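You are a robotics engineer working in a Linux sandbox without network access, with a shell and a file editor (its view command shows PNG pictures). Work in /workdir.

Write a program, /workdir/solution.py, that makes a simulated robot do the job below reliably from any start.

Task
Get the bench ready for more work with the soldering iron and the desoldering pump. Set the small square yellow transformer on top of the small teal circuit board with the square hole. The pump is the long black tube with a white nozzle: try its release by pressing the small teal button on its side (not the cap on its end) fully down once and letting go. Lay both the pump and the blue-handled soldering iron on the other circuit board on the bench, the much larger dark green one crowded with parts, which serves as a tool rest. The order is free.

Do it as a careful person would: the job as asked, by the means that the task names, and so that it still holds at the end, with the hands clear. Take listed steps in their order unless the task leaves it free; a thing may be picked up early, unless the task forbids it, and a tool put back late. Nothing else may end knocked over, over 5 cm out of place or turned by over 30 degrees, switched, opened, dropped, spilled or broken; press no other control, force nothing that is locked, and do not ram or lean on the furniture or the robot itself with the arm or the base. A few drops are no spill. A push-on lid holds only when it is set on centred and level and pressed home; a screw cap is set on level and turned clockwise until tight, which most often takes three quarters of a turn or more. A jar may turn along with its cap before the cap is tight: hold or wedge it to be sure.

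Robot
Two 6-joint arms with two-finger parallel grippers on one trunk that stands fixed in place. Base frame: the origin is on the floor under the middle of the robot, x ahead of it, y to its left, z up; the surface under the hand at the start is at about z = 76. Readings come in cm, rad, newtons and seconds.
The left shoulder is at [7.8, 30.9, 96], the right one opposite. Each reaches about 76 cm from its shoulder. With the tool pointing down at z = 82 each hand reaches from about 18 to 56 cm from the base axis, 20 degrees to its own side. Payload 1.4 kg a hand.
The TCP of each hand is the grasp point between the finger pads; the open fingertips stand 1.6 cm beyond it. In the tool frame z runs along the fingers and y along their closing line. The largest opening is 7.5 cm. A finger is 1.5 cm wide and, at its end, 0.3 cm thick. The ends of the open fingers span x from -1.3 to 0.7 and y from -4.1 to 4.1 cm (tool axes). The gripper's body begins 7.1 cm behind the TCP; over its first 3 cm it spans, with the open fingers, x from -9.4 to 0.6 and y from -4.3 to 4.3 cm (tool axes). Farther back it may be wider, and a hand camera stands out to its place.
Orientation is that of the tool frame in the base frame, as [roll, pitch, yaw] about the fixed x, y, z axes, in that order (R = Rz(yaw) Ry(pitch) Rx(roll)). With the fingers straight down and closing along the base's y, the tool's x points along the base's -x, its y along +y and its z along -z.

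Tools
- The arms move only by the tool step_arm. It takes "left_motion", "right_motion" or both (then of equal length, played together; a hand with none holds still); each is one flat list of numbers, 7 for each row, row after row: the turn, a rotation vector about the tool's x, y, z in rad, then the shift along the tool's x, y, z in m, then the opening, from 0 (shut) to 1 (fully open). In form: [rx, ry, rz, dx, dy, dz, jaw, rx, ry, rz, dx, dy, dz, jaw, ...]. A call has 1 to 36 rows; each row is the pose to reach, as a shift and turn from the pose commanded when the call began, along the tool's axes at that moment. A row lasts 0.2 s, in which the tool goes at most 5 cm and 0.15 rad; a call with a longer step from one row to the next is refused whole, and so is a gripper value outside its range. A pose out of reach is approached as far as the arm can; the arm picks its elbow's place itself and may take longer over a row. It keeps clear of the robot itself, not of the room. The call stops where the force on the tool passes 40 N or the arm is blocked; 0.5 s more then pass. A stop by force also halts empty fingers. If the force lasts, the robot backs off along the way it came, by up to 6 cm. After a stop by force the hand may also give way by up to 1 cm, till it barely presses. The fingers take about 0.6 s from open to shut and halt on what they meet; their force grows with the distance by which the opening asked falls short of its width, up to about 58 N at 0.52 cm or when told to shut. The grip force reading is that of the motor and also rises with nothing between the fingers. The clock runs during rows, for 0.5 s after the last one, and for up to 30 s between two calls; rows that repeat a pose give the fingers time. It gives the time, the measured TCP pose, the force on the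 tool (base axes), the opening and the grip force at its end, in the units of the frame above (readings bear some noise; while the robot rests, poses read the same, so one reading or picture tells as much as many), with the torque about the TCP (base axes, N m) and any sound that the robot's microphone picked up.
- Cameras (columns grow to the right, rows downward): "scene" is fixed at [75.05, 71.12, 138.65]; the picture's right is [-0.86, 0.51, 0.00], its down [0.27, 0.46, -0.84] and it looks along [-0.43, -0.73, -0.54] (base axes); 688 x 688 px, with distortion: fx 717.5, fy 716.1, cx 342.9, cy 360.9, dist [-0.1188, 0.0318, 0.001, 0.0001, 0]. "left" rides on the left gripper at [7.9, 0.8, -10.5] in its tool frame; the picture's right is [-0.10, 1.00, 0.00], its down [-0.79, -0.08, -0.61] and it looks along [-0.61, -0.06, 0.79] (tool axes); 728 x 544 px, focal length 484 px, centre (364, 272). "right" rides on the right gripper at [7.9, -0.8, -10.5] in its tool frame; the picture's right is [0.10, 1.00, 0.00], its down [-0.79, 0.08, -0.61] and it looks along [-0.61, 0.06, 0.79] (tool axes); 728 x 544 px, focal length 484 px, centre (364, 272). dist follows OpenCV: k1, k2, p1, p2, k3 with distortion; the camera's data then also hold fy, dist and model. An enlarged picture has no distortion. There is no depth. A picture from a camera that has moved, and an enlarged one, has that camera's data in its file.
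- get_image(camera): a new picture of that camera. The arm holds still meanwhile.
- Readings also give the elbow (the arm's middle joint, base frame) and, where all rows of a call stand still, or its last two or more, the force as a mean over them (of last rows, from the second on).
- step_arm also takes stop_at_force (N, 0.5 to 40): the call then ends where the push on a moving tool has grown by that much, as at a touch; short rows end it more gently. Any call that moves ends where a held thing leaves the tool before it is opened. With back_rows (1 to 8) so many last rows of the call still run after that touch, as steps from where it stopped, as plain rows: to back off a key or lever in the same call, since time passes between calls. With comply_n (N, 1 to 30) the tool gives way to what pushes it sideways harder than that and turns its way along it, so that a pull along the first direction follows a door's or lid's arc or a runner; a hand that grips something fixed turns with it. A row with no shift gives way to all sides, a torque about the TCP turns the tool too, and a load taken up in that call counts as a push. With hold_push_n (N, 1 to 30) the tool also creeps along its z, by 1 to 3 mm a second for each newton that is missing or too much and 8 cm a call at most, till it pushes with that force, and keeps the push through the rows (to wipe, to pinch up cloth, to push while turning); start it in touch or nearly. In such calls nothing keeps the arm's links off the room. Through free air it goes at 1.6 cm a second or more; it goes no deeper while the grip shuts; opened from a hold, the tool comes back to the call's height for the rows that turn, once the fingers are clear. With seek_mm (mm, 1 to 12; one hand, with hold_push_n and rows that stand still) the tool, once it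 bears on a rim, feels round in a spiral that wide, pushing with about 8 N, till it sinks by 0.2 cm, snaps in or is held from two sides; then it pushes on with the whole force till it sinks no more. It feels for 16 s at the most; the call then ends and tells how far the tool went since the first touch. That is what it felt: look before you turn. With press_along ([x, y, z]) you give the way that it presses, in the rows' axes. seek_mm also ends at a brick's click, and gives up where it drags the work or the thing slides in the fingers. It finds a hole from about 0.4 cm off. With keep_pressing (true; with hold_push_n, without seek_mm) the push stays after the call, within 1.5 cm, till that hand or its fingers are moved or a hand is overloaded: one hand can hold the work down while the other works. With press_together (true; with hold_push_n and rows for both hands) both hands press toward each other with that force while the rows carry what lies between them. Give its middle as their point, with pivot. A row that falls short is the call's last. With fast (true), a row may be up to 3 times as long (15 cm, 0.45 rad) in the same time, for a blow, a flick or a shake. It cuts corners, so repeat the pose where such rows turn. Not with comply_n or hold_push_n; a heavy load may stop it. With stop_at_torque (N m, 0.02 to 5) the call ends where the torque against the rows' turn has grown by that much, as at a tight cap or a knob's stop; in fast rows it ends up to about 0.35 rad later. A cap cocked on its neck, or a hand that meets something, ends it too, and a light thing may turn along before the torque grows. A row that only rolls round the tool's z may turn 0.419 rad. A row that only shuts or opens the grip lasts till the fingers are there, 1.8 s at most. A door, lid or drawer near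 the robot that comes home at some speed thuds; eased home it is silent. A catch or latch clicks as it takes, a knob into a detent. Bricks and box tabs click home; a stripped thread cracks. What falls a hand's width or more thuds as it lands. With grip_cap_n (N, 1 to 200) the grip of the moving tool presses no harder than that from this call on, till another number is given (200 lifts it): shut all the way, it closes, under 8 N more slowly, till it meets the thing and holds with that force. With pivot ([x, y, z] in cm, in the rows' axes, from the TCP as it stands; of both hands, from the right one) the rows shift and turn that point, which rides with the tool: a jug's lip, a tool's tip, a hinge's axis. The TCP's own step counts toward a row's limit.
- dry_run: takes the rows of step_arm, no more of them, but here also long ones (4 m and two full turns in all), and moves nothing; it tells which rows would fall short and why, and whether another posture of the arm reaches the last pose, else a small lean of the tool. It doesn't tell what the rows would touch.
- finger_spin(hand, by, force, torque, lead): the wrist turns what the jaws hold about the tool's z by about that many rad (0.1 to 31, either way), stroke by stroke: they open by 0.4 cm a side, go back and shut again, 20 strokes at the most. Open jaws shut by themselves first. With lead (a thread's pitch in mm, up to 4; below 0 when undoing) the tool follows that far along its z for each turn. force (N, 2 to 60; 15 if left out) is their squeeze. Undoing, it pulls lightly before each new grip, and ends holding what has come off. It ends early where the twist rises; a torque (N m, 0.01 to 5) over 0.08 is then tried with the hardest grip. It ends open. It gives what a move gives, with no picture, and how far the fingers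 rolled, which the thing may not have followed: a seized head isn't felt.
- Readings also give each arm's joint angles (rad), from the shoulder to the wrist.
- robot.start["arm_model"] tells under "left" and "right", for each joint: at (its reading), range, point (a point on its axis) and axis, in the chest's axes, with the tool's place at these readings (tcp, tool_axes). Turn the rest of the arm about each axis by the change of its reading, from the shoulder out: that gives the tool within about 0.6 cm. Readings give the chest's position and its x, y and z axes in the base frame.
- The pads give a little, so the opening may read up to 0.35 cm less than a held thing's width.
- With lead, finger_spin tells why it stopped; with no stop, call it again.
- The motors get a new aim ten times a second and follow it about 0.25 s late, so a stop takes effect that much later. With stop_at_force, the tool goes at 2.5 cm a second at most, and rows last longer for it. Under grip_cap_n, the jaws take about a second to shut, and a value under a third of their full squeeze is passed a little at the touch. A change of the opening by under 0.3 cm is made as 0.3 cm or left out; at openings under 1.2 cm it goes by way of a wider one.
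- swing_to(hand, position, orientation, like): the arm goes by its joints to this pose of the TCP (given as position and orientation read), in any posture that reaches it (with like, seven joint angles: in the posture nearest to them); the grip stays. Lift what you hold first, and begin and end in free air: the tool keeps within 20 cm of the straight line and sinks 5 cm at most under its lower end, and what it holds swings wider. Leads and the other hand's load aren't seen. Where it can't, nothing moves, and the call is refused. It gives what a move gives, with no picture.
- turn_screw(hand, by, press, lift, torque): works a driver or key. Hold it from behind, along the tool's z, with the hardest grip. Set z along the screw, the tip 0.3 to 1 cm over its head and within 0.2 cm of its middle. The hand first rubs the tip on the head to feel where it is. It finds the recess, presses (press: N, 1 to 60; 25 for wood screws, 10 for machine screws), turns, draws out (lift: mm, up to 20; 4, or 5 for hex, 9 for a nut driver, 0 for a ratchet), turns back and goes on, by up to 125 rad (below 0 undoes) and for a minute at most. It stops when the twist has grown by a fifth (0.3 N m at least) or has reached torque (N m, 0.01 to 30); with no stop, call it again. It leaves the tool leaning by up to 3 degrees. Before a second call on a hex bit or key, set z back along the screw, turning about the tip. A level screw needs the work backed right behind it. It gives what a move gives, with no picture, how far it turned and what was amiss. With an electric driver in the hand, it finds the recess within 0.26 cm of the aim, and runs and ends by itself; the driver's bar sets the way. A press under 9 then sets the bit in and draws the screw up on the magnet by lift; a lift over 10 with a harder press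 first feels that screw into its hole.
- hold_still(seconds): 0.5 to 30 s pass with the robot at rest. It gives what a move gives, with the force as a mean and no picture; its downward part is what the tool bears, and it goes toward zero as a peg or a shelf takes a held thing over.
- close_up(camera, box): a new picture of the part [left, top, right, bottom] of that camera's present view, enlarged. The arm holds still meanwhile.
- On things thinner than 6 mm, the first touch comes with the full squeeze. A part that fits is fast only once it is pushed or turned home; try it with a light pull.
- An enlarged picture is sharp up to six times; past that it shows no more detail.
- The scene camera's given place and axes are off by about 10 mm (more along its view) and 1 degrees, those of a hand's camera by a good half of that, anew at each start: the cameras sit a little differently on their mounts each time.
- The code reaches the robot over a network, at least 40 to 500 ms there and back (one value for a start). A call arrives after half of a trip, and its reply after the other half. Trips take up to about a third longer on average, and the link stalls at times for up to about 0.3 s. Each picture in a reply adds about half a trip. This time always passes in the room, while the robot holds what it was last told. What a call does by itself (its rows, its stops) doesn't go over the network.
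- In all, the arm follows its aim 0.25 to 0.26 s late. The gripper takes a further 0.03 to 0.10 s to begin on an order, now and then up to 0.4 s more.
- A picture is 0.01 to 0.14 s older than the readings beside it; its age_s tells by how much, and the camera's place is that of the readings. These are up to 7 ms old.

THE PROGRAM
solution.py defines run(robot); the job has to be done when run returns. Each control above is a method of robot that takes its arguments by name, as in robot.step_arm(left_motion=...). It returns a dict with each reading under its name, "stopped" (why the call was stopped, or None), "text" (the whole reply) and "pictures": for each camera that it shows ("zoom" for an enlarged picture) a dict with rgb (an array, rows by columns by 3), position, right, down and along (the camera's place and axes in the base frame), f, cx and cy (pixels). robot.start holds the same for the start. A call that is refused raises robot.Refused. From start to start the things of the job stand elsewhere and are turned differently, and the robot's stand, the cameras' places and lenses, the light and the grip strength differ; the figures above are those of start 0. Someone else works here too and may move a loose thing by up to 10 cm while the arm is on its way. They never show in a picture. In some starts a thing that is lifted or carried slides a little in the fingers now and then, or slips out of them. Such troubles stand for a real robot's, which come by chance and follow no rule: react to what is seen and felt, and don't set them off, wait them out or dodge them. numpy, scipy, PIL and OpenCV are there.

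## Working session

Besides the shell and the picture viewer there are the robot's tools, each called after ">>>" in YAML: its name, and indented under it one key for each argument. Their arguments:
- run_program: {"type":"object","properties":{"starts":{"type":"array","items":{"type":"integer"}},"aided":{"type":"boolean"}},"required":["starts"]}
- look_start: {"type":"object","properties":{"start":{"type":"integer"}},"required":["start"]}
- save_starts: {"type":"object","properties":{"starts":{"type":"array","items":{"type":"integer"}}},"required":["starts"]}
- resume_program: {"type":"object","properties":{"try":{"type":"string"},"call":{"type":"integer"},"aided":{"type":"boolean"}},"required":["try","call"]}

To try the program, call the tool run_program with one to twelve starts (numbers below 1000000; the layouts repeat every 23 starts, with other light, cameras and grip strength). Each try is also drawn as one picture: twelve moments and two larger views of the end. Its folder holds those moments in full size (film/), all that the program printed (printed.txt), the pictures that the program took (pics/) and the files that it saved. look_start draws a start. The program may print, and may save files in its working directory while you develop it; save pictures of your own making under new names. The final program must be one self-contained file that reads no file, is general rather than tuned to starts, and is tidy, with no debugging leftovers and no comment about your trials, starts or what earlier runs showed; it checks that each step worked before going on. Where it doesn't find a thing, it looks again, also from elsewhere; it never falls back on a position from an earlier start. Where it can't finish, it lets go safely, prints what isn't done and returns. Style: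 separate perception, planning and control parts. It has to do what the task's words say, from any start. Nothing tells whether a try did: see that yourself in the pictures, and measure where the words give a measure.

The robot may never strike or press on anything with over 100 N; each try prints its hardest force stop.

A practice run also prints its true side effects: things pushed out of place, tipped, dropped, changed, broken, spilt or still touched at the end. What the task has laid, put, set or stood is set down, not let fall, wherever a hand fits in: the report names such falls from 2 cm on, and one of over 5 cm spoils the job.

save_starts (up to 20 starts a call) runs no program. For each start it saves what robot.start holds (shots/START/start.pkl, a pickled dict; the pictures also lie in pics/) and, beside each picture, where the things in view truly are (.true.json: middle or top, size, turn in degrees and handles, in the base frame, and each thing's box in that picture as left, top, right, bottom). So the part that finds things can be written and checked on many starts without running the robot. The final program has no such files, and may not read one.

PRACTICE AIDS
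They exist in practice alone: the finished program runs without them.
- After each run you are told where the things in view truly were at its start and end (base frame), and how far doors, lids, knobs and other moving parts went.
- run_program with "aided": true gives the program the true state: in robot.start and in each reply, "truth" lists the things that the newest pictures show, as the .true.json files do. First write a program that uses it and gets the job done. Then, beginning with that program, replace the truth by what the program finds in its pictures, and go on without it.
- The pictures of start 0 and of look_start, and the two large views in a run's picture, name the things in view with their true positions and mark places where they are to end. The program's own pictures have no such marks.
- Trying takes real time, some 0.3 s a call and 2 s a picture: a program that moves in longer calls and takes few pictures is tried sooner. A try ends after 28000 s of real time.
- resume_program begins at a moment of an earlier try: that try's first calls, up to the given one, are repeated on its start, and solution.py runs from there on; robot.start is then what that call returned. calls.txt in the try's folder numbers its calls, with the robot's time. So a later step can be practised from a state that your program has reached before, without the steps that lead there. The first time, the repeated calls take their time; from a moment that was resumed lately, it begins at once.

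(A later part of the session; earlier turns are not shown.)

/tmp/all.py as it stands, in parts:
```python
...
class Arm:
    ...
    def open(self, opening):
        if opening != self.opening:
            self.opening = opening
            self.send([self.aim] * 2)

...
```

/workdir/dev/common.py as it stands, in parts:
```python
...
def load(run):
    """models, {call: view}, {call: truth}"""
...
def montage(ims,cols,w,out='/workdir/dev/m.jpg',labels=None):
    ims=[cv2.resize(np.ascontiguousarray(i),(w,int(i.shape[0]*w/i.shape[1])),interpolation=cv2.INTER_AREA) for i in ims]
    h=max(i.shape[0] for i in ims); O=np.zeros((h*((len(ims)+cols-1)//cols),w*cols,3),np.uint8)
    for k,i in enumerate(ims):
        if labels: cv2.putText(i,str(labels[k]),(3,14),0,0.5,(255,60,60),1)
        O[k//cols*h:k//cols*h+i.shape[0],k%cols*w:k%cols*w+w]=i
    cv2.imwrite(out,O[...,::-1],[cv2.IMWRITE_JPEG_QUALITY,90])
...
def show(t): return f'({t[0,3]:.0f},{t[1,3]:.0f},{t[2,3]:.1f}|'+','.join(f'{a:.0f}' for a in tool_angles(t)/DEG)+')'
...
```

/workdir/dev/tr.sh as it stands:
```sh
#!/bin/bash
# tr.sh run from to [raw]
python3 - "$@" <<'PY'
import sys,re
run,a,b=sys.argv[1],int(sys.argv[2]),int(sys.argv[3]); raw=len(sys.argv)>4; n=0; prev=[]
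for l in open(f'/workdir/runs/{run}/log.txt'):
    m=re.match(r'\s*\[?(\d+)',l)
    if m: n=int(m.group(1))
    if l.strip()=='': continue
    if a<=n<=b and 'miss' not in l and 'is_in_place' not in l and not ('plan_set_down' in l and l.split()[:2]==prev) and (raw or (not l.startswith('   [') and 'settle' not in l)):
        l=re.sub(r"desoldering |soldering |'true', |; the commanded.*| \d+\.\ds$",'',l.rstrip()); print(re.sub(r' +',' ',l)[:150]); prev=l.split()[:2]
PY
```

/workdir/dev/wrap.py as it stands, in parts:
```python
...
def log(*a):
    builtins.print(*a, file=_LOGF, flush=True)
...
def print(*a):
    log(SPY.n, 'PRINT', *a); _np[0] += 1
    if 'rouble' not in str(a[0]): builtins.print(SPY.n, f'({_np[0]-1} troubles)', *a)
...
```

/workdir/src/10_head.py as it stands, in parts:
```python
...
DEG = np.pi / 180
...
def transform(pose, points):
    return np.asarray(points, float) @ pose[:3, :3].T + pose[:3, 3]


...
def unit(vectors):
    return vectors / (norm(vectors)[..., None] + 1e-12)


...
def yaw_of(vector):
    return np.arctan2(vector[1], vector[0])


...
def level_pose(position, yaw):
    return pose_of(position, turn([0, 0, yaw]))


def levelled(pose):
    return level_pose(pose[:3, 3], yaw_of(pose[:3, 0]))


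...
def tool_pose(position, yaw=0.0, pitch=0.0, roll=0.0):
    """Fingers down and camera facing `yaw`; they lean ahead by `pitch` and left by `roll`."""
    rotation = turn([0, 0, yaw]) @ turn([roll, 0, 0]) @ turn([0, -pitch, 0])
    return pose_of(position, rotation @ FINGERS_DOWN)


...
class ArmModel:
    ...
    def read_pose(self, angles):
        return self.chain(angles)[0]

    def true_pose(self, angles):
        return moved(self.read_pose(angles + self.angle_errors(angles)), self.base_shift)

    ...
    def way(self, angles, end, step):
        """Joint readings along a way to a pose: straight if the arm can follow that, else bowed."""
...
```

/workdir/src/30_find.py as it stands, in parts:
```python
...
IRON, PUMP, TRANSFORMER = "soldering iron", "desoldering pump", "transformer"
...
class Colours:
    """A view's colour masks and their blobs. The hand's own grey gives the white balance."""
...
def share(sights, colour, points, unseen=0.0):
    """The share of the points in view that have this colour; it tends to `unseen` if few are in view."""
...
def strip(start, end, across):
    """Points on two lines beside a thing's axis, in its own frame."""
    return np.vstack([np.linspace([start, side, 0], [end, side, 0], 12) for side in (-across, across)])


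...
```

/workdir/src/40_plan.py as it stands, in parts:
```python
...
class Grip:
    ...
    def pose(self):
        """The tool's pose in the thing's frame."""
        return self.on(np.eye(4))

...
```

```bash
cd /workdir/dev; ./tr.sh 016_start41 45 602 | cut -c1-190 | grep -v settle | head -150
```

```text
45 note pump True (53.57,7.43,77.07|y-66 e1 r28) [0.91] ([52.5, 8.6, 77.1], -65.0, 30)
45 cord_passes [- 8.7..10.2#16] [0.91] 
52 note green board True (51.60,-32.20,76.75|y100 e0 r0) [0.83] ([51.5, -31.5, 76.8], -78.0)
58 note iron True (62.53,-8.37,77.18|y173 e2 r0) [0.86] ([61.9, -7.3, 77.3], 174.0)
58 plan_grasp [1.36 right G(0.3,180,35,0)] 
61 track_thing iron (62.27,-8.35,77.17|y172 e2 r0) [0.6] ([61.9, -7.3, 77.3], 174.0)
65 track_thing iron None [0.0] ([61.9, -7.3, 77.3], 174.0)
72 plan_set_down [0.59 (54.17,-33.85,78.13|y-95 e-35 r180)] 
74 track_board green board None [0.0] ([51.5, -31.5, 76.8], -78.0)
86 lower False (62.00,-28.67,79.38|y-71 e-38 r-153) [0.0] 
86 lowered [ 0.81 0.52 -3.87] False
86 PRINT Trouble: nothing bears the iron
86 plan_set_down [0.59 (48.19,-2.74,77.93|y117 e-35 r174)] 
98 lower True (54.87,-1.78,78.28|y101 e-34 r154) [0.0] 
98 lowered [ 1.02 0.32 -2.72] True
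114 note green board True (51.60,-32.20,76.75|y100 e0 r0) [0.84] ([51.5, -31.5, 76.8], -78.0)
120 note iron True (56.59,-2.98,77.20|y120 e3 r0) [0.86] ([55.8, -2.1, 77.4], 121.0)
120 plan_grasp [6.00 right G(-0.7,0,15,-20)] 
120 plan_grasp [5.09 left G(-2.2,180,40,0)] 
123 track_thing iron (56.25,-2.78,77.20|y120 e3 r0) [0.67] ([55.8, -2.1, 77.4], 121.0)
126 track_thing iron (56.31,-2.75,77.20|y120 e3 r0) [0.85] ([55.8, -2.1, 77.4], 121.0)
132 PRINT Trouble: the right arm stopped: stopped in row 7 (right hand): the held thing left the tool
144 note green board True (51.60,-32.20,76.75|y100 e0 r0) [0.82] ([51.5, -31.5, 76.8], -78.0)
150 note iron True (56.66,-2.85,77.20|y119 e2 r-0) [0.88] ([55.8, -2.0, 77.4], 121.0)
150 plan_grasp [5.15 right G(-0.7,0,15,-20)] 
150 plan_grasp [5.15 right G(-0.7,0,15,-20)] 
153 track_thing iron (56.29,-2.61,77.20|y120 e2 r-0) [0.62] ([55.8, -2.0, 77.4], 121.0)
156 track_thing iron (56.34,-2.63,77.20|y120 e2 r-0) [0.81] ([55.8, -2.0, 77.4], 121.0)
162 plan_set_down [0.17 (54.01,-30.31,78.22|y100 e-15 r180)] 
164 track_board green board (50.55,-34.50,76.75|y96 e0 r0) [0.81] ([50.5, -33.7, 76.8], -83.0)
164 PRINT Trouble: the green board is no longer where it was seen
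164 plan_set_down [0.31 (49.72,-5.25,77.92|y-60 e-15 r180)] 
170 lower True (49.57,-5.37,78.61|y-60 e-15 r180) [0.81] 
170 lowered [-0.05 -0.03 -0.3 ] True
186 note green board True (50.80,-34.60,76.75|y96 e0 r0) [0.82] ([50.5, -33.7, 76.8], -83.0)
192 note iron True (48.77,-4.47,77.20|y119 e3 r0) [0.83] ([47.9, -3.8, 77.4], 122.0)
192 plan_grasp [0.60 right G(-0.7,0,0,0)] 
195 track_thing iron (48.59,-4.32,77.20|y119 e3 r0) [0.83] ([47.9, -3.8, 77.4], 122.0)
198 track_thing iron (48.50,-4.23,77.20|y119 e3 r0) [0.81] ([47.9, -3.7, 77.4], 121.0)
204 plan_set_down [0.12 (53.36,-33.12,78.17|y96 e0 r180)] 
206 track_board green board (50.87,-34.70,76.75|y95 e0 r0) [0.81] ([50.5, -33.7, 76.8], -83.0)
213 lower True (53.95,-32.86,78.96|y96 e0 r178) [0.81] 
213 lowered [ 0.29 0.1 -1.13] True
224 note green board True (50.80,-34.60,76.75|y96 e0 r0) [0.83] ([50.5, -33.7, 76.8], -83.0)
230 note iron True (53.46,-34.45,78.19|y-76 e8 r-0) [0.86] ([53.3, -33.6, 78.0], -73.0)
236 note green board True (50.80,-34.60,76.75|y96 e0 r0) [0.83] ([50.5, -33.7, 76.8], -83.0)
243 note pump True (56.31,8.69,77.30|y-65 e-0 r-115) [0.86] ([55.2, 9.9, 77.1], -63.0, -121)
249 note pump True (56.33,8.81,77.20|y-65 e0 r-112) [0.66] ([55.2, 9.9, 77.1], -63.0, -121)
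249 plan_grasp [1.33 left G(-2.9,0,30,-10)] 
252 track_thing pump (56.11,8.83,77.20|y-65 e0 r-116) [0.59] ([55.2, 9.9, 77.1], -63.0, -121)
255 track_thing pump (56.07,8.50,77.20|y-65 e0 r-116) [0.59] ([55.2, 9.9, 77.1], -63.0, -121)
260 lower True (54.57,12.30,78.42|y121 e-30 r-169) [0.59] 
260 lowered [0.06 0.05 0.09] True
261 SQUEEZE 2.33 45.5 {'centre': [54.4, 12.7, 76.6], 'handles': [[54.7, 12.8, 76.4]], 'moves': 'slides', 'axis': [-0.76, -0.41, 0.51], 'now': 0.2, 'sh
272 note green board True (50.80,-34.60,76.75|y96 e0 r0) [0.82] ([50.5, -33.7, 76.8], -83.0)
280 note pump True (55.70,8.55,77.49|y-66 e-0 r-119) [0.84] ([54.7, 9.5, 77.1], -65.0, -119)
280 plan_grasp [6.93 right G(1.0,0,-10,25)] 
280 plan_grasp [1.01 left G(1.0,0,20,5)] 
283 track_thing pump (55.62,8.75,77.49|y-66 e-0 r-122) [0.59] ([54.7, 9.5, 77.1], -65.0, -119)
286 track_thing pump (55.62,8.75,77.49|y-66 e-0 r-122) [0.5] ([54.7, 9.5, 77.1], -65.0, -119)
292 lower True (55.78,8.50,78.25|y112 e-20 r174) [0.5] 
292 lowered [ 0.12 -0.09 -0.22] True
294 plan_set_down [0.06 (46.00,7.83,77.92|y90 e-20 r180)] 
301 lower True (46.13,7.83,77.97|y90 e-20 r180) [0.5] 
301 lowered [ 0.17 -0.09 -0.76] True
312 note green board True (50.80,-34.60,76.75|y96 e0 r0) [0.83] ([50.5, -33.7, 76.8], -83.0)
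320 note pump True (46.12,7.98,77.30|y-90 e-1 r-112) [0.86] ([45.1, 8.9, 77.1], -89.0, -119)
320 plan_grasp [0.79 right G(1.0,180,20,-5)] 
324 track_thing pump (45.98,8.16,77.30|y-89 e-1 r-117) [0.73] ([45.1, 8.9, 77.1], -89.0, -119)
327 track_thing pump (45.98,8.16,77.30|y-89 e-1 r-117) [0.46] ([45.1, 8.9, 77.1], -89.0, -119)
333 lower True (45.95,6.39,77.96|y-87 e-20 r-174) [0.46] 
333 lowered [ 0.05 0.04 -0.31] True
335 plan_set_down [1.07 (47.25,-33.13,78.22|y96 e-20 r180)] 
337 track_board green board (51.00,-35.56,76.75|y97 e0 r0) [0.46] ([50.8, -34.6, 76.8], -81.0)
342 lower True (47.32,-32.98,80.42|y96 e-20 r180) [0.46] 
342 lowered [ 0.05 0.11 -0.04] True
353 note green board True (50.80,-35.40,76.75|y98 e0 r0) [0.83] ([50.8, -34.6, 76.8], -81.0)
359 note pump True (47.08,-34.05,78.83|y86 e-9 r-125) [0.91] ([46.7, -33.4, 79.0], 86.0, -137)
365 note teal board True (37.60,-7.80,76.85|y128 e0 r0) [0.74] ([37.1, -7.1, 76.9], 128.0)
372 note transformer True (37.98,12.40,76.76|y25 e0 r0) [0.81] ([36.8, 12.9, 76.6], 25.0)
372 plan_grasp [0.53 right G(0.0,0,20,0)] 
376 track_thing transformer (38.21,12.36,76.76|y24 e0 r0) [0.69] ([36.8, 12.9, 76.6], 25.0)
379 track_thing transformer (38.31,12.39,76.75|y24 e0 r0) [0.67] ([36.8, 12.9, 76.6], 25.0)
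383 plan_set_down [1.08 (35.11,-7.21,79.62|y-142 e-20 r180)] 
385 track_board teal board (37.56,-7.85,76.85|y127 e0 r0) [0.67] ([37.1, -7.1, 76.9], 128.0)
390 lower True (35.57,-6.72,80.15|y-142 e-22 r180) [0.67] 
390 lowered [ 0.52 0.46 -0.23] True
401 note teal board True (38.00,-7.80,76.85|y128 e0 r0) [0.58] ([37.1, -7.1, 76.9], 128.0)
407 note transformer True (36.23,-6.03,78.38|y38 e-0 r0) [0.76] ([35.4, -5.6, 78.2], 39.0)
413 note green board True (50.80,-35.40,76.75|y98 e0 r0) [0.83] ([50.8, -34.6, 76.8], -81.0)
419 note iron False (53.46,-34.45,78.19|y-76 e8 r-0) [0.33] ([54.4, -37.2, 78.2], -8.0)
419 note iron True (47.28,-36.85,78.33|y167 e12 r0) [0.33] ([54.4, -37.2, 78.2], -8.0)
425 note iron True (55.95,-38.79,76.76|y-12 e-10 r0) [0.42] ([54.4, -37.2, 78.2], -8.0)
431 note iron True (55.46,-38.48,76.48|y-12 e-17 r0) [0.38] ([54.4, -37.2, 78.2], -8.0)
431 plan_grasp [4.52 right G(0.3,0,10,0)] 
431 plan_grasp [4.52 right G(0.3,0,10,0)] 
434 track_thing iron (55.90,-38.79,76.48|y-13 e-17 r0) [0.42] ([54.4, -37.2, 78.2], -8.0)
437 PRINT Trouble: something keeps the right hand from its place
449 note green board True (50.80,-35.40,76.75|y98 e0 r0) [0.83] ([50.8, -34.5, 76.8], -81.0)
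455 note iron True (55.50,-38.86,78.20|y-10 e5 r0) [0.66] ([55.1, -37.9, 78.3], -8.0)
455 plan_grasp [5.73 right G(-2.2,0,5,0)] 
455 plan_grasp [5.73 right G(-2.2,0,5,0)] 
458 track_thing iron (55.55,-38.84,78.20|y-10 e5 r0) [0.58] ([55.1, -37.9, 78.3], -8.0)
461 track_thing iron (55.39,-38.60,78.20|y-10 e5 r0) [0.84] ([55.1, -37.9, 78.3], -8.0)
468 plan_set_down [0.14 (53.76,-32.19,78.20|y98 e-5 r180)] 
470 track_board green board None [0.84] ([50.9, -34.4, 76.8], -81.0)
477 lower True (53.43,-32.25,78.91|y98 e-5 r-179) [0.84] 
477 lowered [-0.01 -0.13 -1.17] True
488 note green board True (51.20,-35.40,76.75|y98 e0 r0) [0.79] ([50.9, -34.4, 76.8], -81.0)
494 note iron True (54.08,-35.49,77.46|y-65 e3 r0) [0.74] ([53.7, -34.6, 77.6], -64.0)
500 note green board True (51.20,-35.40,76.75|y98 e0 r0) [0.8] ([50.9, -34.4, 76.8], -81.0)
506 note pump True (56.11,-17.19,77.21|y46 e1 r115) [0.57] ([55.7, -15.9, 77.1], 47.0, 121)
512 note pump True (56.10,-17.05,77.13|y45 e2 r98) [0.7] ([55.7, -15.9, 77.1], 47.0, 121)
512 plan_grasp [0.25 right G(1.0,0,15,0)] 
515 track_thing pump (55.88,-16.84,77.13|y46 e2 r98) [0.58] ([55.7, -15.9, 77.1], 47.0, 121)
518 track_thing pump (55.96,-16.76,77.13|y46 e2 r102) [0.51] ([55.7, -15.9, 77.1], 47.0, 121)
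525 lower True (56.29,-16.49,77.54|y-134 e-15 r-180) [0.51] 
525 lowered [ 0.05 0.09 -0.38] True
527 plan_set_down [0.83 (48.82,-36.70,78.22|y113 e-15 r180)] 
529 track_board green board (51.18,-35.64,76.75|y99 e0 r0) [0.51] ([50.9, -34.4, 76.8], -81.0)
536 lower True (48.84,-36.69,79.14|y113 e-16 r-180) [0.51] 
536 lowered [ 0.11 -0.03 -0.97] True
547 note green board True (51.20,-35.40,76.75|y98 e0 r0) [0.79] ([50.9, -34.4, 76.8], -81.0)
553 note pump True (48.37,-36.89,77.42|y-70 e1 r116) [0.71] ([47.9, -36.1, 77.9], -68.0, 150)
559 note teal board True (38.00,-7.80,76.85|y128 e0 r0) [0.58] ([37.1, -7.1, 76.9], 128.0)
565 note transformer True (36.24,-6.02,78.33|y38 e-0 r0) [0.78] ([35.4, -5.6, 78.2], 39.0)
571 note green board True (51.20,-35.40,76.75|y98 e0 r0) [0.81] ([50.9, -34.4, 76.8], -81.0)
577 note iron True (54.12,-35.51,77.41|y-65 e4 r0) [0.8] ([53.7, -34.6, 77.6], -64.0)
583 note green board True (51.20,-35.40,76.75|y98 e0 r0) [0.79] ([50.9, -34.4, 76.8], -81.0)
589 note pump True (48.37,-36.92,77.46|y-69 e1 r119) [0.72] ([47.9, -36.1, 77.9], -68.0, 150)
595 note teal board True (38.00,-7.80,76.85|y128 e0 r0) [0.59] ([37.1, -7.1, 76.9], 128.0)
601 note transformer True (36.21,-6.04,78.38|y38 e-0 r0) [0.79] ([35.4, -5.6, 78.2], 39.0)
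602 PRINT The job is done.
cpu 176.728425731
```

View /workdir/runs/016_start41/film.png

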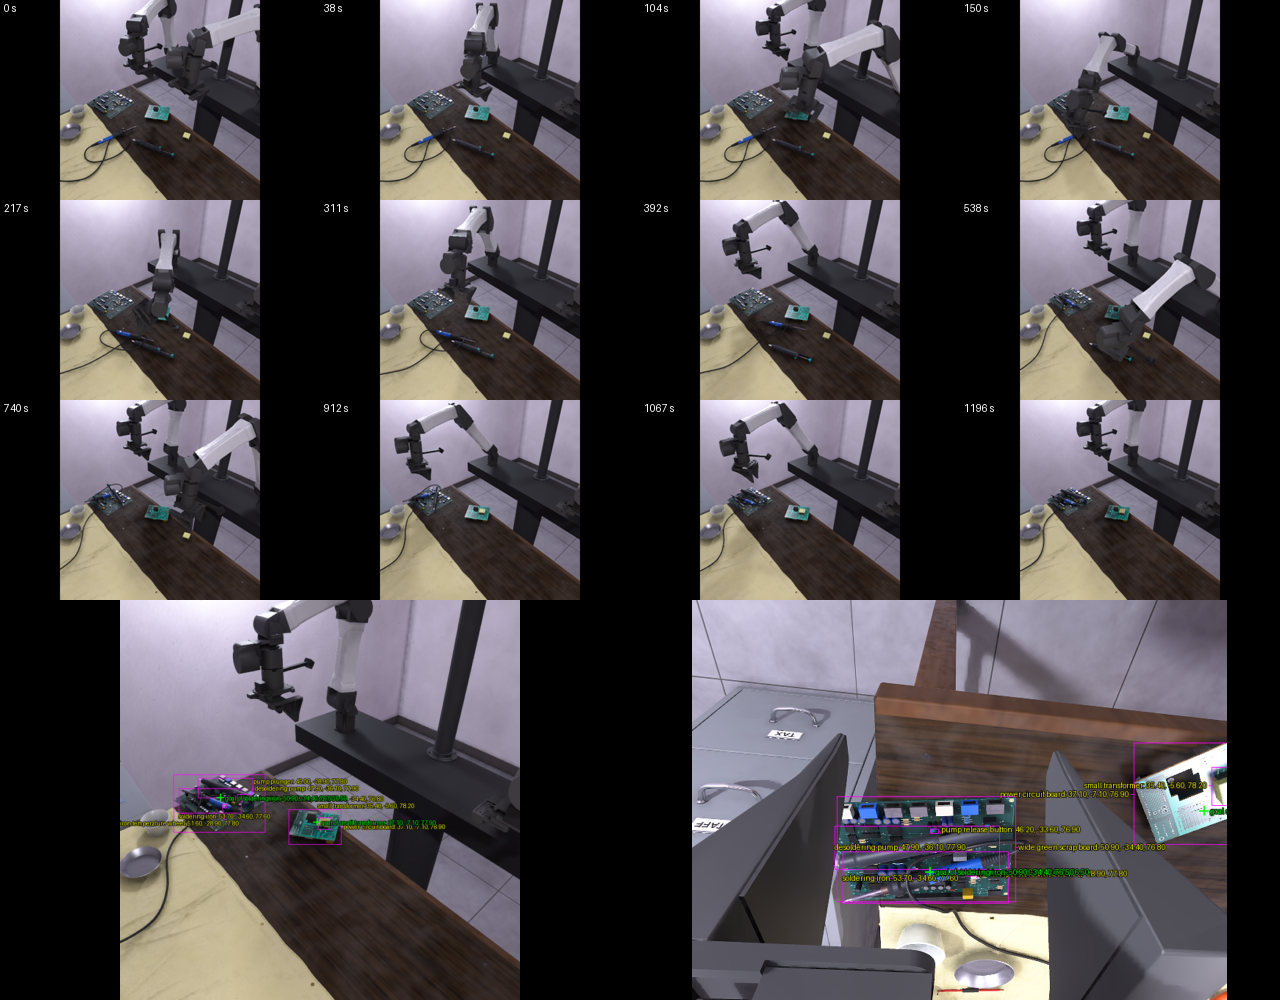

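```bash
cd /workdir/dev; ./tr.sh 016_start41 58 102 raw | cut -c1-200; python - <<'E'
import pickle
C=pickle.load(open('/workdir/runs/016_start41/log.pkl','rb'))['calls']
for c in C:
    if c['n'] in (72,73,75): print(c['n'],c.get('text'))
E
```

```text
 [58] picture right
58 note iron True (62.53,-8.37,77.18|y173 e2 r0) [0.86] ([61.9, -7.3, 77.3], 174.0)
58 plan_grasp [1.36 right G(0.3,180,35,0)] 
 [59] t142 r rows19 jaw7.5 [58.11 -7.03 86.98] F [-6.2 -4.1 -0.4] w 7.5 0.1
 [60] t144 r rows5 jaw7.5 [59.18 -6.98 84.2 ] F [-4.6 -1.4 0.5] w 7.5 0.0
 [61] picture right
61 track_thing iron (62.27,-8.35,77.17|y172 e2 r0) [0.6] ([61.9, -7.3, 77.3], 174.0)
 [62] t146 r rows2 jaw3.8 [59.18 -6.99 84.19] F [-2. -1.6 0.4] w 3.81 0.1
 [63] t149 r rows12 jaw3.8 [60.16 -7.32 78.16] F [-7. -2.5 1. ] w 3.81 0.0
 [64] t150 r rows2 jaw3.8 [60.51 -7.25 77.98] F [-8.4 -3.6 1.1] w 3.81 0.0
64 settle None [0.6] 
 [ settled [ 0.17 -0.09 -0.02]
 [65] picture right
65 track_thing iron None [0.0] ([61.9, -7.3, 77.3], 174.0)
 [66] t152 r rows2 jaw2.5 [60.54 -7.25 78.01] F [-2.3 -0.3 1.8] w 2.51 0.5
 [67] t153 r rows2 jaw2.5 [60.37 -7.07 77.92] F [ 5.2 3.4 -0.5] w 2.51 0.2
 [68] t154 r rows2 jaw2.5 [60.38 -7.24 77.81] F [ 9.5 3.4 -1. ] w 2.51 0.2
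 [69] t155 r rows2 jaw2.5 [60.27 -7.32 77.82] F [-3.5 -2.2 -0.5] w 2.51 0.0
 [70] t156 r rows2 jaw2.5 [60.27 -7.25 78.05] F [-1.7 -0.7 0.7] w 2.51 0.4
70 settle None [0.0] 
 [ settled [-0.06 -0.04 0.07]
 [71] t163 r rows6 jaw0.0 {'grip_cap_n': 35} [60.22 -7.26 78.05] F [-0.2 0.1 0.7] w 1.98 32.9
 [72] t165 r rows7 jaw0.0 [59.83 -7.58 81.26] F [-0.4 0.6 -3.5] w 1.98 33.2
72 plan_set_down [0.59 (54.17,-33.85,78.13|y-95 e-35 r180)] 
 [73] t170 r rows18 jaw0.0 [ 61.02 -28.28 84.94] F [ 8.7 11.6 -1.9] w 1.98 32.8
 [74] picture right
74 track_board green board None [0.0] ([51.5, -31.5, 76.8], -78.0)
 [75] t175 r rows17 jaw0.0 [ 60.83 -28.17 83.29] F [11.6 11.8 0.3] w 1.98 32.7
 [76] t176 r rows4 jaw0.0 [ 61.58 -27.58 82.9 ] F [ 9.8 -0.4 -0.9] w 1.98 32.7
 [77] t177 r rows2 jaw0.0 [ 61.61 -27.62 82.87] F [-5.5 3.6 -1.1] w 1.98 32.4
 [78] t178 r rows2 jaw0.0 [ 61.58 -27.63 82.58] F [-2.1 3. -0.3] w 1.98 32.9
 [79] t180 r rows2 jaw0.0 [ 61.54 -27.62 82.15] F [2.4 1.9 0.3] w 1.98 32.8
 [80] t181 r rows2 jaw0.0 [ 61.59 -27.68 81.81] F [-3.8 2.8 -0.1] w 1.98 32.7
 [81] t182 r rows2 jaw0.0 [ 61.63 -27.65 81.3 ] F [-0.2 2.6 1.3] w 1.98 32.8
 [82] t183 r rows2 jaw0.0 [ 61.62 -27.66 80.66] F [-1.7 2.5 0.2] w 1.98 32.8
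 [83] t184 r rows2 jaw0.0 [ 61.69 -27.68 80.51] F [-5.1 2.7 0.3] w 1.98 32.4
 [84] t185 r rows2 jaw0.0 [ 61.7 -27.66 80.04] F [ 0.7 1.8 -0.1] w 1.98 32.9
 [85] t186 r rows2 jaw0.0 [ 61.68 -27.68 79.73] F [-2.7 3.3 0.8] w 1.98 32.6
 [86] t188 r rows2 jaw0.0 [ 61.73 -27.68 79.36] F [0.7 2.4 1.8] w 1.98 32.6
86 lower False (62.00,-28.67,79.38|y-71 e-38 r-153) [0.0] 
86 lowered [ 0.81 0.52 -3.87] False
86 PRINT Trouble: nothing bears the iron
86 plan_set_down [0.59 (48.19,-2.74,77.93|y117 e-35 r174)] 
 [87] t195 r rows28 jaw0.0 [53.1 -1.36 84.54] F [ 4.4 -5.8 -0.7] w 1.95 31.0
 [88] t198 r rows14 jaw0.0 [53.12 -1.35 81.04] F [ 7.1 -2.5 -0.1] w 1.95 31.8
 [89] t200 r rows3 jaw0.0 [53.96 -1.2 81.07] F [2.5 0.7 0.8] w 1.95 31.8
 [90] t201 r rows2 jaw0.0 [53.85 -1.14 80.73] F [0.5 0.2 0.6] w 1.95 31.7
 [91] t202 r rows2 jaw0.0 [53.85 -1.14 80.48] F [ 1.8 -0.5 1.5] w 1.95 31.7
 [92] t203 r rows2 jaw0.0 [53.86 -1.14 79.86] F [ 1.6 1.1 -0.3] w 1.95 31.5
 [93] t204 r rows2 jaw0.0 [53.88 -1.11 79.5 ] F [-2.1 -4.1 0.5] w 1.95 31.7
 [94] t205 r rows2 jaw0.0 [53.92 -1.08 79.14] F [2.3 0.6 1.2] w 1.95 31.2
 [95] t206 r rows2 jaw0.0 [53.99 -1.05 78.9 ] F [-4.2 -5.8 0.9] w 1.95 31.7
 [96] t207 r rows2 jaw0.0 [53.96 -1.06 78.53] F [ 0.5 -1.8 1.2] w 1.95 31.7
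 [97] t209 r rows2 jaw0.0 [53.98 -0.99 78.22] F [ 1.4 -1.1 1.1] w 1.95 31.3
 [98] t210 r rows1 jaw0.0 [54.19 -0.99 78.33] F [-4.6 -5.8 1. ] w 1.95 30.9
98 lower True (54.87,-1.78,78.28|y101 e-34 r154) [0.0] 
98 lowered [ 1.02 0.32 -2.72] True
 [99] t211 r rows2 jaw2.9 [54.29 -0.96 78.39] F [-2.4 -3.8 -1.3] w 2.85 0.1
 [100] t213 r rows4 jaw2.9 [53.68 -0.63 78.75] F [ 3.9 3.8 -2.1] w 2.85 0.6
 [101] t215 r rows2 jaw4.5 [53.76 -0.73 78.7 ] F [ 0.1 -0.5 -0.7] w 4.46 0.1
 [102] t216 r rows5 jaw4.5 [51.79 0.55 80.85] F [ 0.7 0.3 -2. ] w 4.46 0.1
72 time: 165.1
left_position: [24.7, 34.32, 96.27]
left_orientation: [-3.14, -0.089, 3.115]
left_ft_force: [3.0, -0.2, 0.6]
left_wrist_torque: [-0.01, -0.03, 0.03]
left_width: 7.5
left_gripper_force: 0.0
left_joint angles: [-0.169, -0.058, 0.0, 1.97, 1.318, 1.587, -0.195]
left_elbow: [6.51, 30.1, 122.41]
right_position: [59.83, -7.58, 81.26]
right_orientation: [-3.11, 0.581, 3.042]
right_ft_force: [-0.4, 0.6, -3.5]
right_wrist_torque: [-0.04, -0.05, -0.05]
right_width: 1.98
right_gripper_force: 33.2
right_joint angles: [0.452, 1.094, 0.0, 0.878, 0.675, 1.89, 0.48]
right_elbow: [28.9, -18.9, 108.09]
right joints allow a turn about the tool's z of: [1.571, -2.618]
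chest position: [0.01, 0.01, 96.01]
chest axes: [[1.0, 0.0, 0.0], [0.0, 1.0, 0.0], [0.0, 0.0, 1.0]]
73 time: 169.6
left_position: [24.7, 34.32, 96.27]
left_orientation: [-3.14, -0.089, 3.115]
left_ft_force: [2.7, 0.8, 1.4]
left_wrist_torque: [-0.02, -0.02, 0.06]
left_width: 7.5
left_gripper_force: 0.1
left_joint angles: [-0.169, -0.058, 0.0, 1.97, 1.318, 1.587, -0.195]
left_elbow: [6.51, 30.1, 122.41]
right_position: [61.02, -28.28, 84.94]
right_orientation: [-2.731, 0.653, -1.271]
right_ft_force: [8.7, 11.6, -1.9]
right_wrist_torque: [-0.04, -0.01, -0.05]
right_width: 1.98
right_gripper_force: 32.8
right_joint angles: [-0.113, 1.004, 0.0, 0.934, 1.011, 0.836, -1.77]
right_elbow: [30.1, -32.8, 110.2]
right joints allow a turn about the tool's z of: [0.873, -0.175]
chest position: [0.04, 0.03, 96.01]
chest axes: [[1.0, 0.0, -0.0004], [0.0, 1.0, -0.0002], [0.0004, 0.0002, 1.0]]
75 time: 174.8
left_position: [24.7, 34.32, 96.27]
left_orientation: [-3.14, -0.089, 3.115]
left_ft_force: [3.3, 0.7, 0.6]
left_wrist_torque: [0.0, -0.03, 0.05]
left_width: 7.5
left_gripper_force: 0.1
left_joint angles: [-0.169, -0.058, 0.0, 1.97, 1.318, 1.587, -0.195]
left_elbow: [6.51, 30.1, 122.41]
right_position: [60.83, -28.17, 83.29]
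right_orientation: [-2.728, 0.663, -1.272]
right_ft_force: [11.6, 11.8, 0.3]
right_wrist_torque: [0.05, -0.05, -0.07]
right_width: 1.98
right_gripper_force: 32.7
right_joint angles: [-0.115, 1.007, 0.0, 0.998, 0.942, 0.827, -1.763]
right_elbow: [30.2, -32.8, 110.1]
right joints allow a turn about the tool's z of: [1.047, -0.349]
chest position: [0.04, 0.03, 96.01]
chest axes: [[1.0, 0.0, -0.0003], [0.0, 1.0, -0.0002], [0.0003, 0.0002, 1.0]]
```

```bash
cd /workdir/dev; grep -n -A1 "\[7[235]\]\|\[8[78]\]" ../runs/016_start41/log.txt | cut -c1-200; sed -n 70,77p ../runs/016_start41/calls.txt | cut -c1-600; cat > e11.py <<'E'
from common import *
M,V,T=load('016_start41'); m=M['right']
a=np.array([0.452, 1.094, 0.878, 0.675, 1.89, 0.48])
print(show(m.true_pose(a)))
end=tool_pose((54.17,-33.85,78.13+4.2),85*DEG,35*DEG,0)
print(np.arcsin(end[2,0])/DEG,yaw_of(end[:3,0])/DEG)
for w in m.way(a,end,1.6): print(w,show(m.read_pose(w)))
b=np.array([-0.113, 1.004, 0.934, 1.011, 0.836, -1.77]); print(show(m.read_pose(b)))
print(m.low,m.high)
E
./py e11.py
```

```text
122:   [72] t165 r rows7 jaw0.0  [59.83 -7.58 81.26] F [-0.4  0.6 -3.5] w 1.98 33.2   
123-   [ miss [-0.49 -0.24 -1.22] lead [-0.09 -1.93  0.13 -0.77 -0.27 -0.07]
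--
125:   [73] t170 r rows18 jaw0.0  [ 61.02 -28.28  84.94] F [ 8.7 11.6 -1.9] w 1.98 32.8   
126-   [ miss [7.27 4.62 2.56] lead [-4.37  0.32  2.56 14.02  7.72  3.07]
--
129:   [75] t175 r rows17 jaw0.0  [ 60.83 -28.17  83.29] F [11.6 11.8  0.3] w 1.98 32.7   
130-   [ miss [7.03 4.67 3.01] lead [-4.26  1.62  1.73 14.41  8.23  3.31]
--
157:   [87] t195 r rows28 jaw0.0  [53.1  -1.36 84.54] F [ 4.4 -5.8 -0.7] w 1.95 31.0   
158-   [ miss [5.67 0.69 2.02] lead [ 2.31  1.4   0.25 11.61 -4.39 -1.91]
159:   [88] t198 r rows14 jaw0.0  [53.12 -1.35 81.04] F [ 7.1 -2.5 -0.1] w 1.95 31.8   
160-   [ miss [5.65 0.65 2.27] lead [ 2.2   1.17  2.02 10.23 -4.9  -2.04]
70 156.2 s step_arm
71 163.0 s step_arm
72 165.1 s step_arm
73 169.6 s step_arm
74 169.8 s get_image
75 174.8 s step_arm
76 176.3 s step_arm
77 177.4 s step_arm
(60,-8,81.1|-8,33,-1)
-35.0 -95.0
[0.42 1.01 1.03 0.56 1.83 0.37] (60,-9,81.3|-1,33,-1)
[0.39 0.95 1.15 0.48 1.76 0.25] (59,-10,81.3|4,33,-1)
[0.35 0.9  1.25 0.42 1.69 0.14] (59,-12,81.4|10,33,-1)
[0.32 0.87 1.32 0.37 1.61 0.03] (59,-13,81.4|15,33,-1)
[ 0.28  0.83  1.38  0.34  1.54 -0.08] (58,-15,81.4|21,34,-1)
[ 0.24  0.81  1.42  0.33  1.46 -0.19] (58,-16,81.5|26,34,-1)
[ 0.2   0.79  1.45  0.34  1.39 -0.3 ] (58,-18,81.5|31,34,-1)
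[ 0.15  0.78  1.46  0.36  1.31 -0.42] (57,-19,81.6|37,34,-1)
[ 0.11  0.77  1.47  0.4   1.24 -0.54] (57,-21,81.7|42,34,-0)
[ 0.07  0.77  1.45  0.46  1.18 -0.67] (56,-22,81.7|48,34,-0)
[ 0.03  0.78  1.43  0.53  1.12 -0.81] (56,-24,81.8|53,34,-0)
[-0.01  0.8   1.39  0.62  1.07 -0.95] (56,-25,81.9|59,34,0)
[-0.05  0.82  1.34  0.72  1.02 -1.09] (55,-27,82.0|64,34,0)
[-0.08  0.85  1.27  0.84  0.99 -1.24] (55,-28,82.1|70,35,0)
[-0.12  0.89  1.19  0.97  0.97 -1.4 ] (55,-30,82.2|75,35,1)
[-0.15  0.94  1.1   1.11  0.96 -1.56] (54,-31,82.3|81,35,1)
[-0.19  1.    0.98  1.25  0.96 -1.71] (54,-33,82.4|86,35,1)
(61,-28,84.9|92,40,-19)
[-2.55 -1.51  0.5  -1.51  0.06 -2.03] [2.99 2.03 2.8  1.51 3.08 2.03]
```

```bash
cd /workdir/dev; cat dbg.py | head -30; cat > pics.py <<'E'
from common import *
run=sys.argv[1]; ns=[int(n) for n in sys.argv[2].split(',')]
g=float(sys.argv[3]) if len(sys.argv)>3 else 0.7
montage([(255*(cv2.imread(f'/workdir/runs/{run}/v{n:03d}.jpg')[...,::-1]/255.)**g).astype(np.uint8) for n in ns],min(3,len(ns)),500,labels=ns)
E
./py pics.py 016_start41 54,56,58,61,65,74
```

```text
"""dbg.py RUN n,n,n : pump candidates"""
from common import *
M,V,T=load(sys.argv[1]); ns=list(map(int,sys.argv[2].split(',')))
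def f(p): return f'({p[0,3]:.2f},{p[1,3]:.2f},{p[2,3]:.2f}|y{yaw_of(p[:3,0])/DEG:.0f} e{np.arcsin(p[2,0])/DEG:.0f} r{roll_of(p)/DEG:.0f})'
S=[Colours(V[n]) for n in ns]; R=[]
for fl in (0.1,1.4):
  for g in guess_pump(S,77.1+fl):
    sc,p=fit_pump(S,g,SPREAD[PUMP]); R.append((round(sc,2),f(g),f(p),' '.join(f'{m[0]}@{S.index(m[1])}' for m in pump_marks(S,p,0.4))))
for r in sorted(R)[::-1][:6]: print(*r)
t=T[ns[-1]]; print([ (t[k]['centre'],t[k].get('yaw')) for k in('desoldering pump','pump release button','pump plunger')])
```

View /workdir/dev/m.jpg

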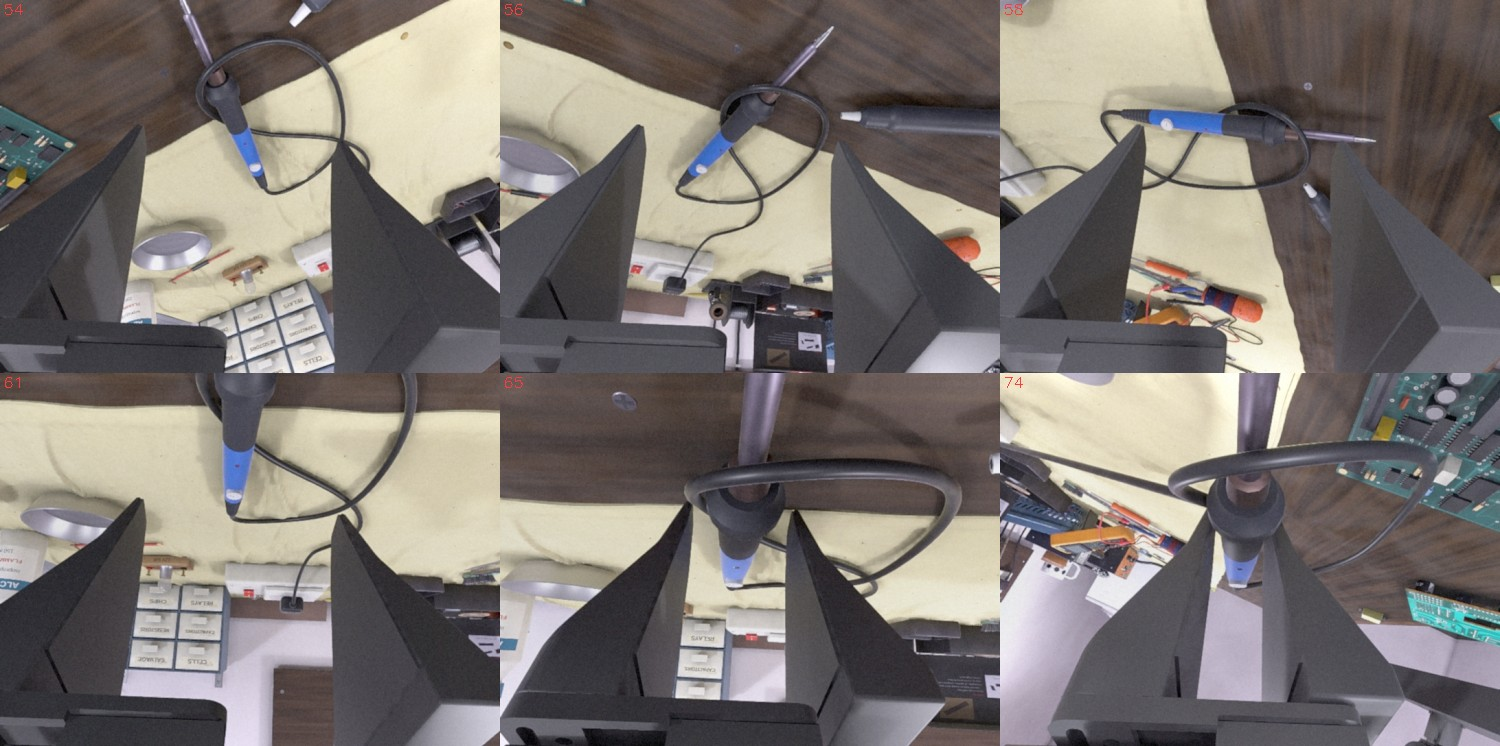

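```bash
cd /workdir/dev; ./py pics.py 016_start41 156,164,228,337,357,417; ./tr.sh 016_start41 160 164 raw | cut -c1-150;  ./tr.sh 016_start41 334 347 raw | cut -c1-150; python - <<'E'
import pickle
C=pickle.load(open('/workdir/runs/016_start41/log.pkl','rb'))['calls']; last={}
for c in C:
    if 158<c['n']<166 or 330<c['n']<480:
        for k in ('soldering iron','desoldering pump'):
            t=c['truth'][k]; v=(t['centre'],t['yaw'],t['tilt'],t['foot_top_z'])
            if k not in last or max(abs(a-b) for a,b in zip(v[0],last[k][0]))>0.35 or abs(v[1]-last[k][1])>3: print(c['n'],k[-4:],*v); last[k]=v
E
```

```text
 [160] t340 r rows2 jaw2.5 [56.1 -3.3 78.34] F [ 2.5 1.3 -0.9] w 2.51 0.0
160 settle None [0.81] 
 [ settled [-0.05 -0.01 -0.1 ]
 [161] t342 r rows6 jaw0.0 {'grip_cap_n': 35} [56.05 -3.22 78.33] F [ 2. 0.6 -1.2] w 1.67 33.6
 [162] t344 r rows7 jaw0.0 [55.63 -3.77 81.84] F [ 1.3 1. -2.5] w 1.67 33.5
162 plan_set_down [0.17 (54.01,-30.31,78.22|y100 e-15 r180)] 
 [163] t352 r rows33 jaw0.0 [ 54.45 -28.53 82.2 ] F [10.5 3.4 -1.7] w 1.67 33.2
 [164] picture right
164 track_board green board (50.55,-34.50,76.75|y96 e0 r0) [0.81] ([50.5, -33.7, 76.8], -83.0)
164 PRINT Trouble: the green board is no longer where it was seen
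164 plan_set_down [0.31 (49.72,-5.25,77.92|y-60 e-15 r180)] 
 [334] t674 r rows6 jaw0.0 {'grip_cap_n': 40} [45.22 7.01 77.94] F [0. 0.9 0.3] w 2.08 34.3
 [335] t676 r rows7 jaw0.0 [44.94 6.71 82.1 ] F [-5.7 -5.7 -2.5] w 2.08 34.4
335 plan_set_down [1.07 (47.25,-33.13,78.22|y96 e-20 r180)] 
 [336] t682 r rows28 jaw0.0 [ 47.49 -32.13 82.41] F [-2.9 0.6 0.5] w 2.08 33.9
 [337] picture right
337 track_board green board (51.00,-35.56,76.75|y97 e0 r0) [0.46] ([50.8, -34.6, 76.8], -81.0)
 [338] t684 r rows5 jaw0.0 [ 46.91 -32.41 80.29] F [2.8 1.1 2.7] w 2.08 34.4
 [339] t686 r rows2 jaw0.0 [ 46.93 -32.28 80.24] F [-2.7 0.5 2.2] w 2.08 34.0
 [340] t687 r rows2 jaw0.0 [ 46.98 -32.38 80.2 ] F [0.4 1.6 5.4] w 2.08 34.4
 [341] t688 r rows2 jaw0.0 [ 46.99 -32.37 80.17] F [1.2 1.5 7. ] w 2.08 34.2
 [342] t689 r rows1 jaw0.0 [ 47. -32.32 80.25] F [-2.8 0.3 -0.4] w 2.08 33.9
342 lower True (47.32,-32.98,80.42|y96 e-20 r180) [0.46] 
342 lowered [ 0.05 0.11 -0.04] True
 [343] t690 r rows2 jaw3.0 [ 47. -32.25 80.24] F [0. 0. 0.7] w 2.98 0.1
 [344] t692 r rows5 jaw3.0 [ 46.76 -31.78 81.15] F [ 0. -0.9 -2. ] w 2.98 0.0
 [345] t693 r rows2 jaw4.6 [ 46.87 -31.79 81.35] F [ 2.1 0.1 -2.2] w 4.56 0.1
 [346] t695 r rows5 jaw4.6 [ 46.47 -30.57 84.54] F [-0.2 -0.5 -1.9] w 4.56 0.1
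 [347] t698 r rows10 jaw4.6 [ 46.59 -28.77 91.82] F [-6.4 0.9 -0.6] w 4.56 0.0
159 iron [55.8, -2.0, 77.4] 121.0 1 [75.9, 78.9]
159 pump [53.1, 8.9, 77.1] -64.0 49 [75.6, 78.7]
162 iron [55.2, -2.4, 80.8] 121.0 4 [79.2, 82.4]
162 pump [54.9, 9.7, 77.1] -63.0 152 [75.6, 78.6]
163 iron [54.9, -29.5, 81.1] -77.0 19 [79.3, 82.9]
165 iron [48.2, -3.6, 81.1] 121.0 15 [78.5, 83.7]
331 iron [53.3, -33.6, 78.0] -73.0 18 [75.3, 80.8]
331 pump [45.1, 8.9, 77.1] -89.0 164 [75.7, 78.4]
335 pump [44.9, 8.6, 81.1] -88.0 165 [79.6, 82.6]
336 iron [54.3, -37.5, 78.3] -13.0 53 [75.7, 80.8]
336 pump [47.7, -33.8, 81.7] 98.0 172 [80.3, 83.1]
337 iron [54.3, -37.3, 78.3] -8.0 63 [75.8, 80.7]
338 pump [47.1, -34.1, 79.6] 97.0 171 [78.3, 80.9]
343 pump [46.7, -33.4, 79.0] 86.0 169 [76.0, 82.0]
436 iron [54.9, -37.4, 78.2] -8.0 76 [76.5, 79.8]
436 pump [48.2, -32.5, 79.1] 80.0 102 [75.2, 82.9]
439 pump [47.6, -31.3, 78.3] 53.0 159 [75.9, 80.7]
440 iron [55.1, -37.8, 78.2] -8.0 64 [76.0, 80.5]
468 iron [54.8, -37.8, 80.8] -8.0 61 [78.3, 83.2]
468 pump [47.3, -30.0, 79.0] 53.0 156 [75.1, 82.9]
469 iron [53.3, -34.3, 81.1] -80.0 62 [78.7, 83.5]
469 pump [56.2, -17.0, 78.8] 46.0 135 [74.8, 82.9]
471 iron [53.5, -34.3, 79.5] -80.0 61 [77.1, 81.9]
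471 pump [56.4, -16.8, 78.0] 46.0 134 [75.0, 81.1]
472 iron [53.3, -34.3, 78.9] -80.0 62 [76.4, 81.3]
473 iron [53.4, -34.3, 78.5] -80.0 62 [76.1, 80.9]
473 pump [56.4, -16.8, 77.6] 46.0 132 [75.2, 80.0]
478 iron [53.7, -34.4, 78.0] -70.0 68 [75.2, 80.8]
478 pump [55.7, -16.0, 77.1] 47.0 79 [75.8, 78.5]
479 iron [53.7, -34.6, 77.6] -64.0 52 [75.2, 80.0]
```

View /workdir/dev/m.jpg

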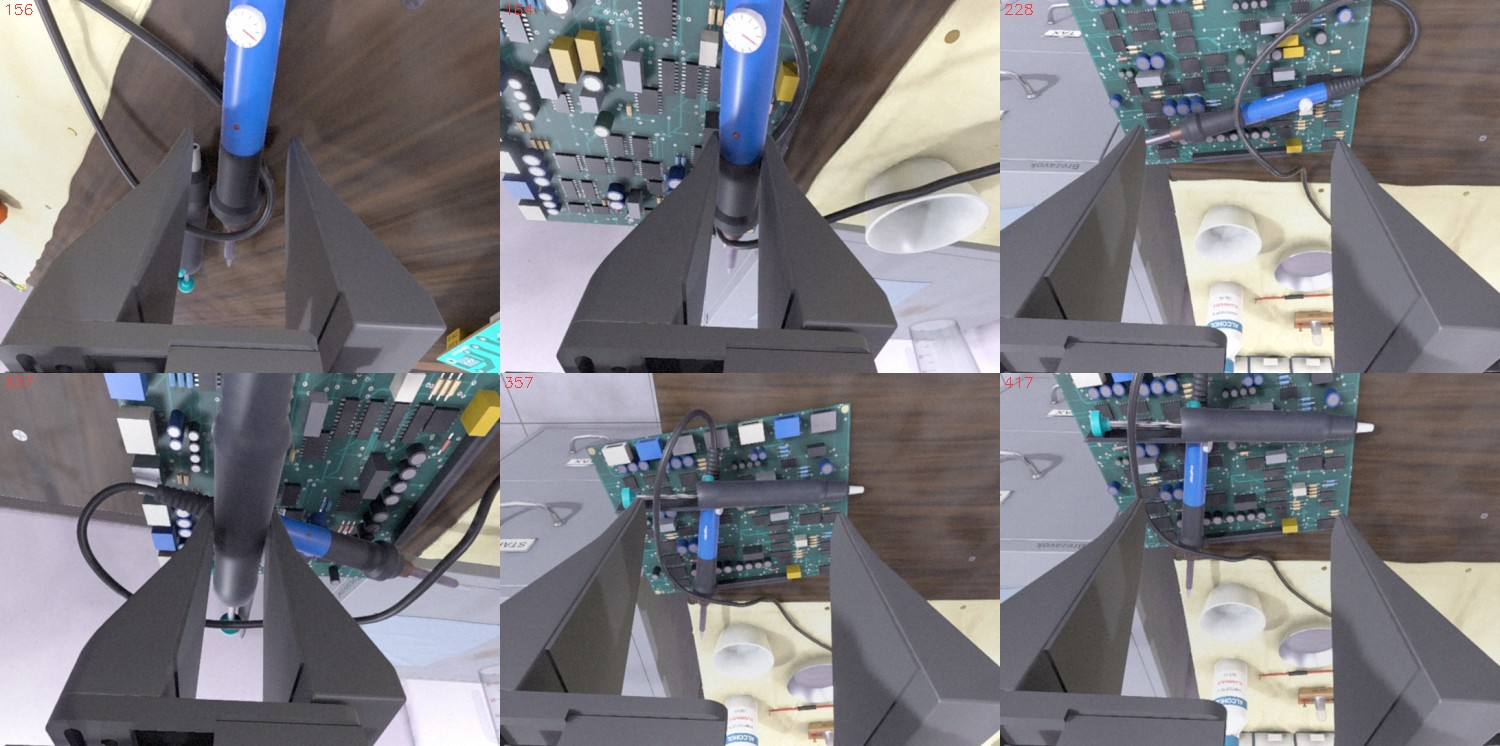

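```bash
cd /workdir/dev; ./tr.sh 013_start18 45 112 | cut -c1-170 | grep -v settle; cat > e12.py <<'E'
from common import *
import re
def cs(sights,name,pose,along,ds):
    spots = np.vstack([strip(along - 1, along + 1, d) for d in ds])
    steepest = max(sights, key=lambda sight: -abs(unit(sight.view.eye - pose[:3, 3]) @ levelled(pose)[:3, 1]))
    return share([steepest], "dark", transform(levelled(pose), spots))
ims=[];lab=[]
for run in sorted(glob.glob('/workdir/runs/01[2346]*')):
    L=open(run+'/log.txt').read().split('\n')
    M,V,T=load(run); ns=sorted(V)
    for i,l in enumerate(L):
        m=re.match(r'(\d+) note soldering iron True \(([-\d.]+),([-\d.]+),([-\d.]+)\|y(-?\d+)',l)
        if m and 'plan_grasp' in L[i+1]:
            n=int(m.group(1)); k=ns.index(n); S=[Colours(V[j]) for j in ns[k-2:k+1]]
            p=level_pose([float(m.group(j)) for j in (2,3,4)],int(m.group(5))*DEG)
            w=next((x.split(' w ')[1].split()[0] for x in L[i:] if 'grip_cap_n' in x),'')
            print(run[-11:],n,*[np.array([cs(S,IRON,p,a,ds) for a in (1.0,0.3,-0.7,-2.2)]) for ds in ((1.8,2.2),(1.4,1.8,2.2))],re.search(r'G\(.*\)',L[i+1]).group(0),w)
E
./py e12.py
```

```text
45 note pump True (53.64,7.23,77.18|y-67 e1 r29) [0.94] ([52.5, 8.6, 77.1], -65.0, 30)
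45 cord_passes [- 8.7..10.3#17] [0.94] 
52 note green board True (51.60,-32.60,76.75|y100 e0 r0) [0.83] ([51.5, -31.5, 76.8], -78.0)
58 note iron True (62.87,-8.58,77.18|y172 e1 r-0) [0.87] ([61.9, -7.3, 77.3], 174.0)
58 plan_grasp [1.36 right G(0.3,180,35,0)] 
61 track_thing iron (62.77,-8.64,77.18|y172 e1 r0) [0.66] ([61.9, -7.3, 77.3], 174.0)
64 track_thing iron None [0.0] ([61.9, -7.3, 77.3], 174.0)
70 plan_set_down [0.60 (54.17,-34.25,78.13|y-95 e-35 r180)] 
72 track_board green board None [0.0] ([51.5, -31.5, 76.8], -78.0)
80 lower True (62.57,-28.95,81.38|y-69 e-37 r-151) [0.0] 
80 lowered [ 1.06 0.55 -1.52] True
91 note green board True (51.60,-32.60,76.75|y100 e0 r0) [0.85] ([51.5, -31.5, 76.8], -78.0)
97 note iron True (64.38,-26.92,77.17|y-84 e6 r-0) [0.86] ([63.9, -25.5, 77.1], -81.0)
97 plan_grasp [4.27 right G(0.3,0,0,20)] 
97 plan_grasp [4.27 right G(0.3,0,0,20)] 
100 track_thing iron (64.33,-26.62,77.17|y-83 e6 r-0) [0.82] ([63.9, -25.5, 77.1], -81.0)
103 track_thing iron (64.42,-26.47,77.17|y-83 e6 r-0) [0.89] ([63.9, -25.5, 77.1], -81.0)
109 plan_set_down [-0.72 (54.22,-31.93,78.17|y100 e0 r180)] 
111 track_board green board (51.67,-32.63,76.75|y100 e0 r0) [0.89] ([51.5, -31.5, 76.8], -78.0)
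```

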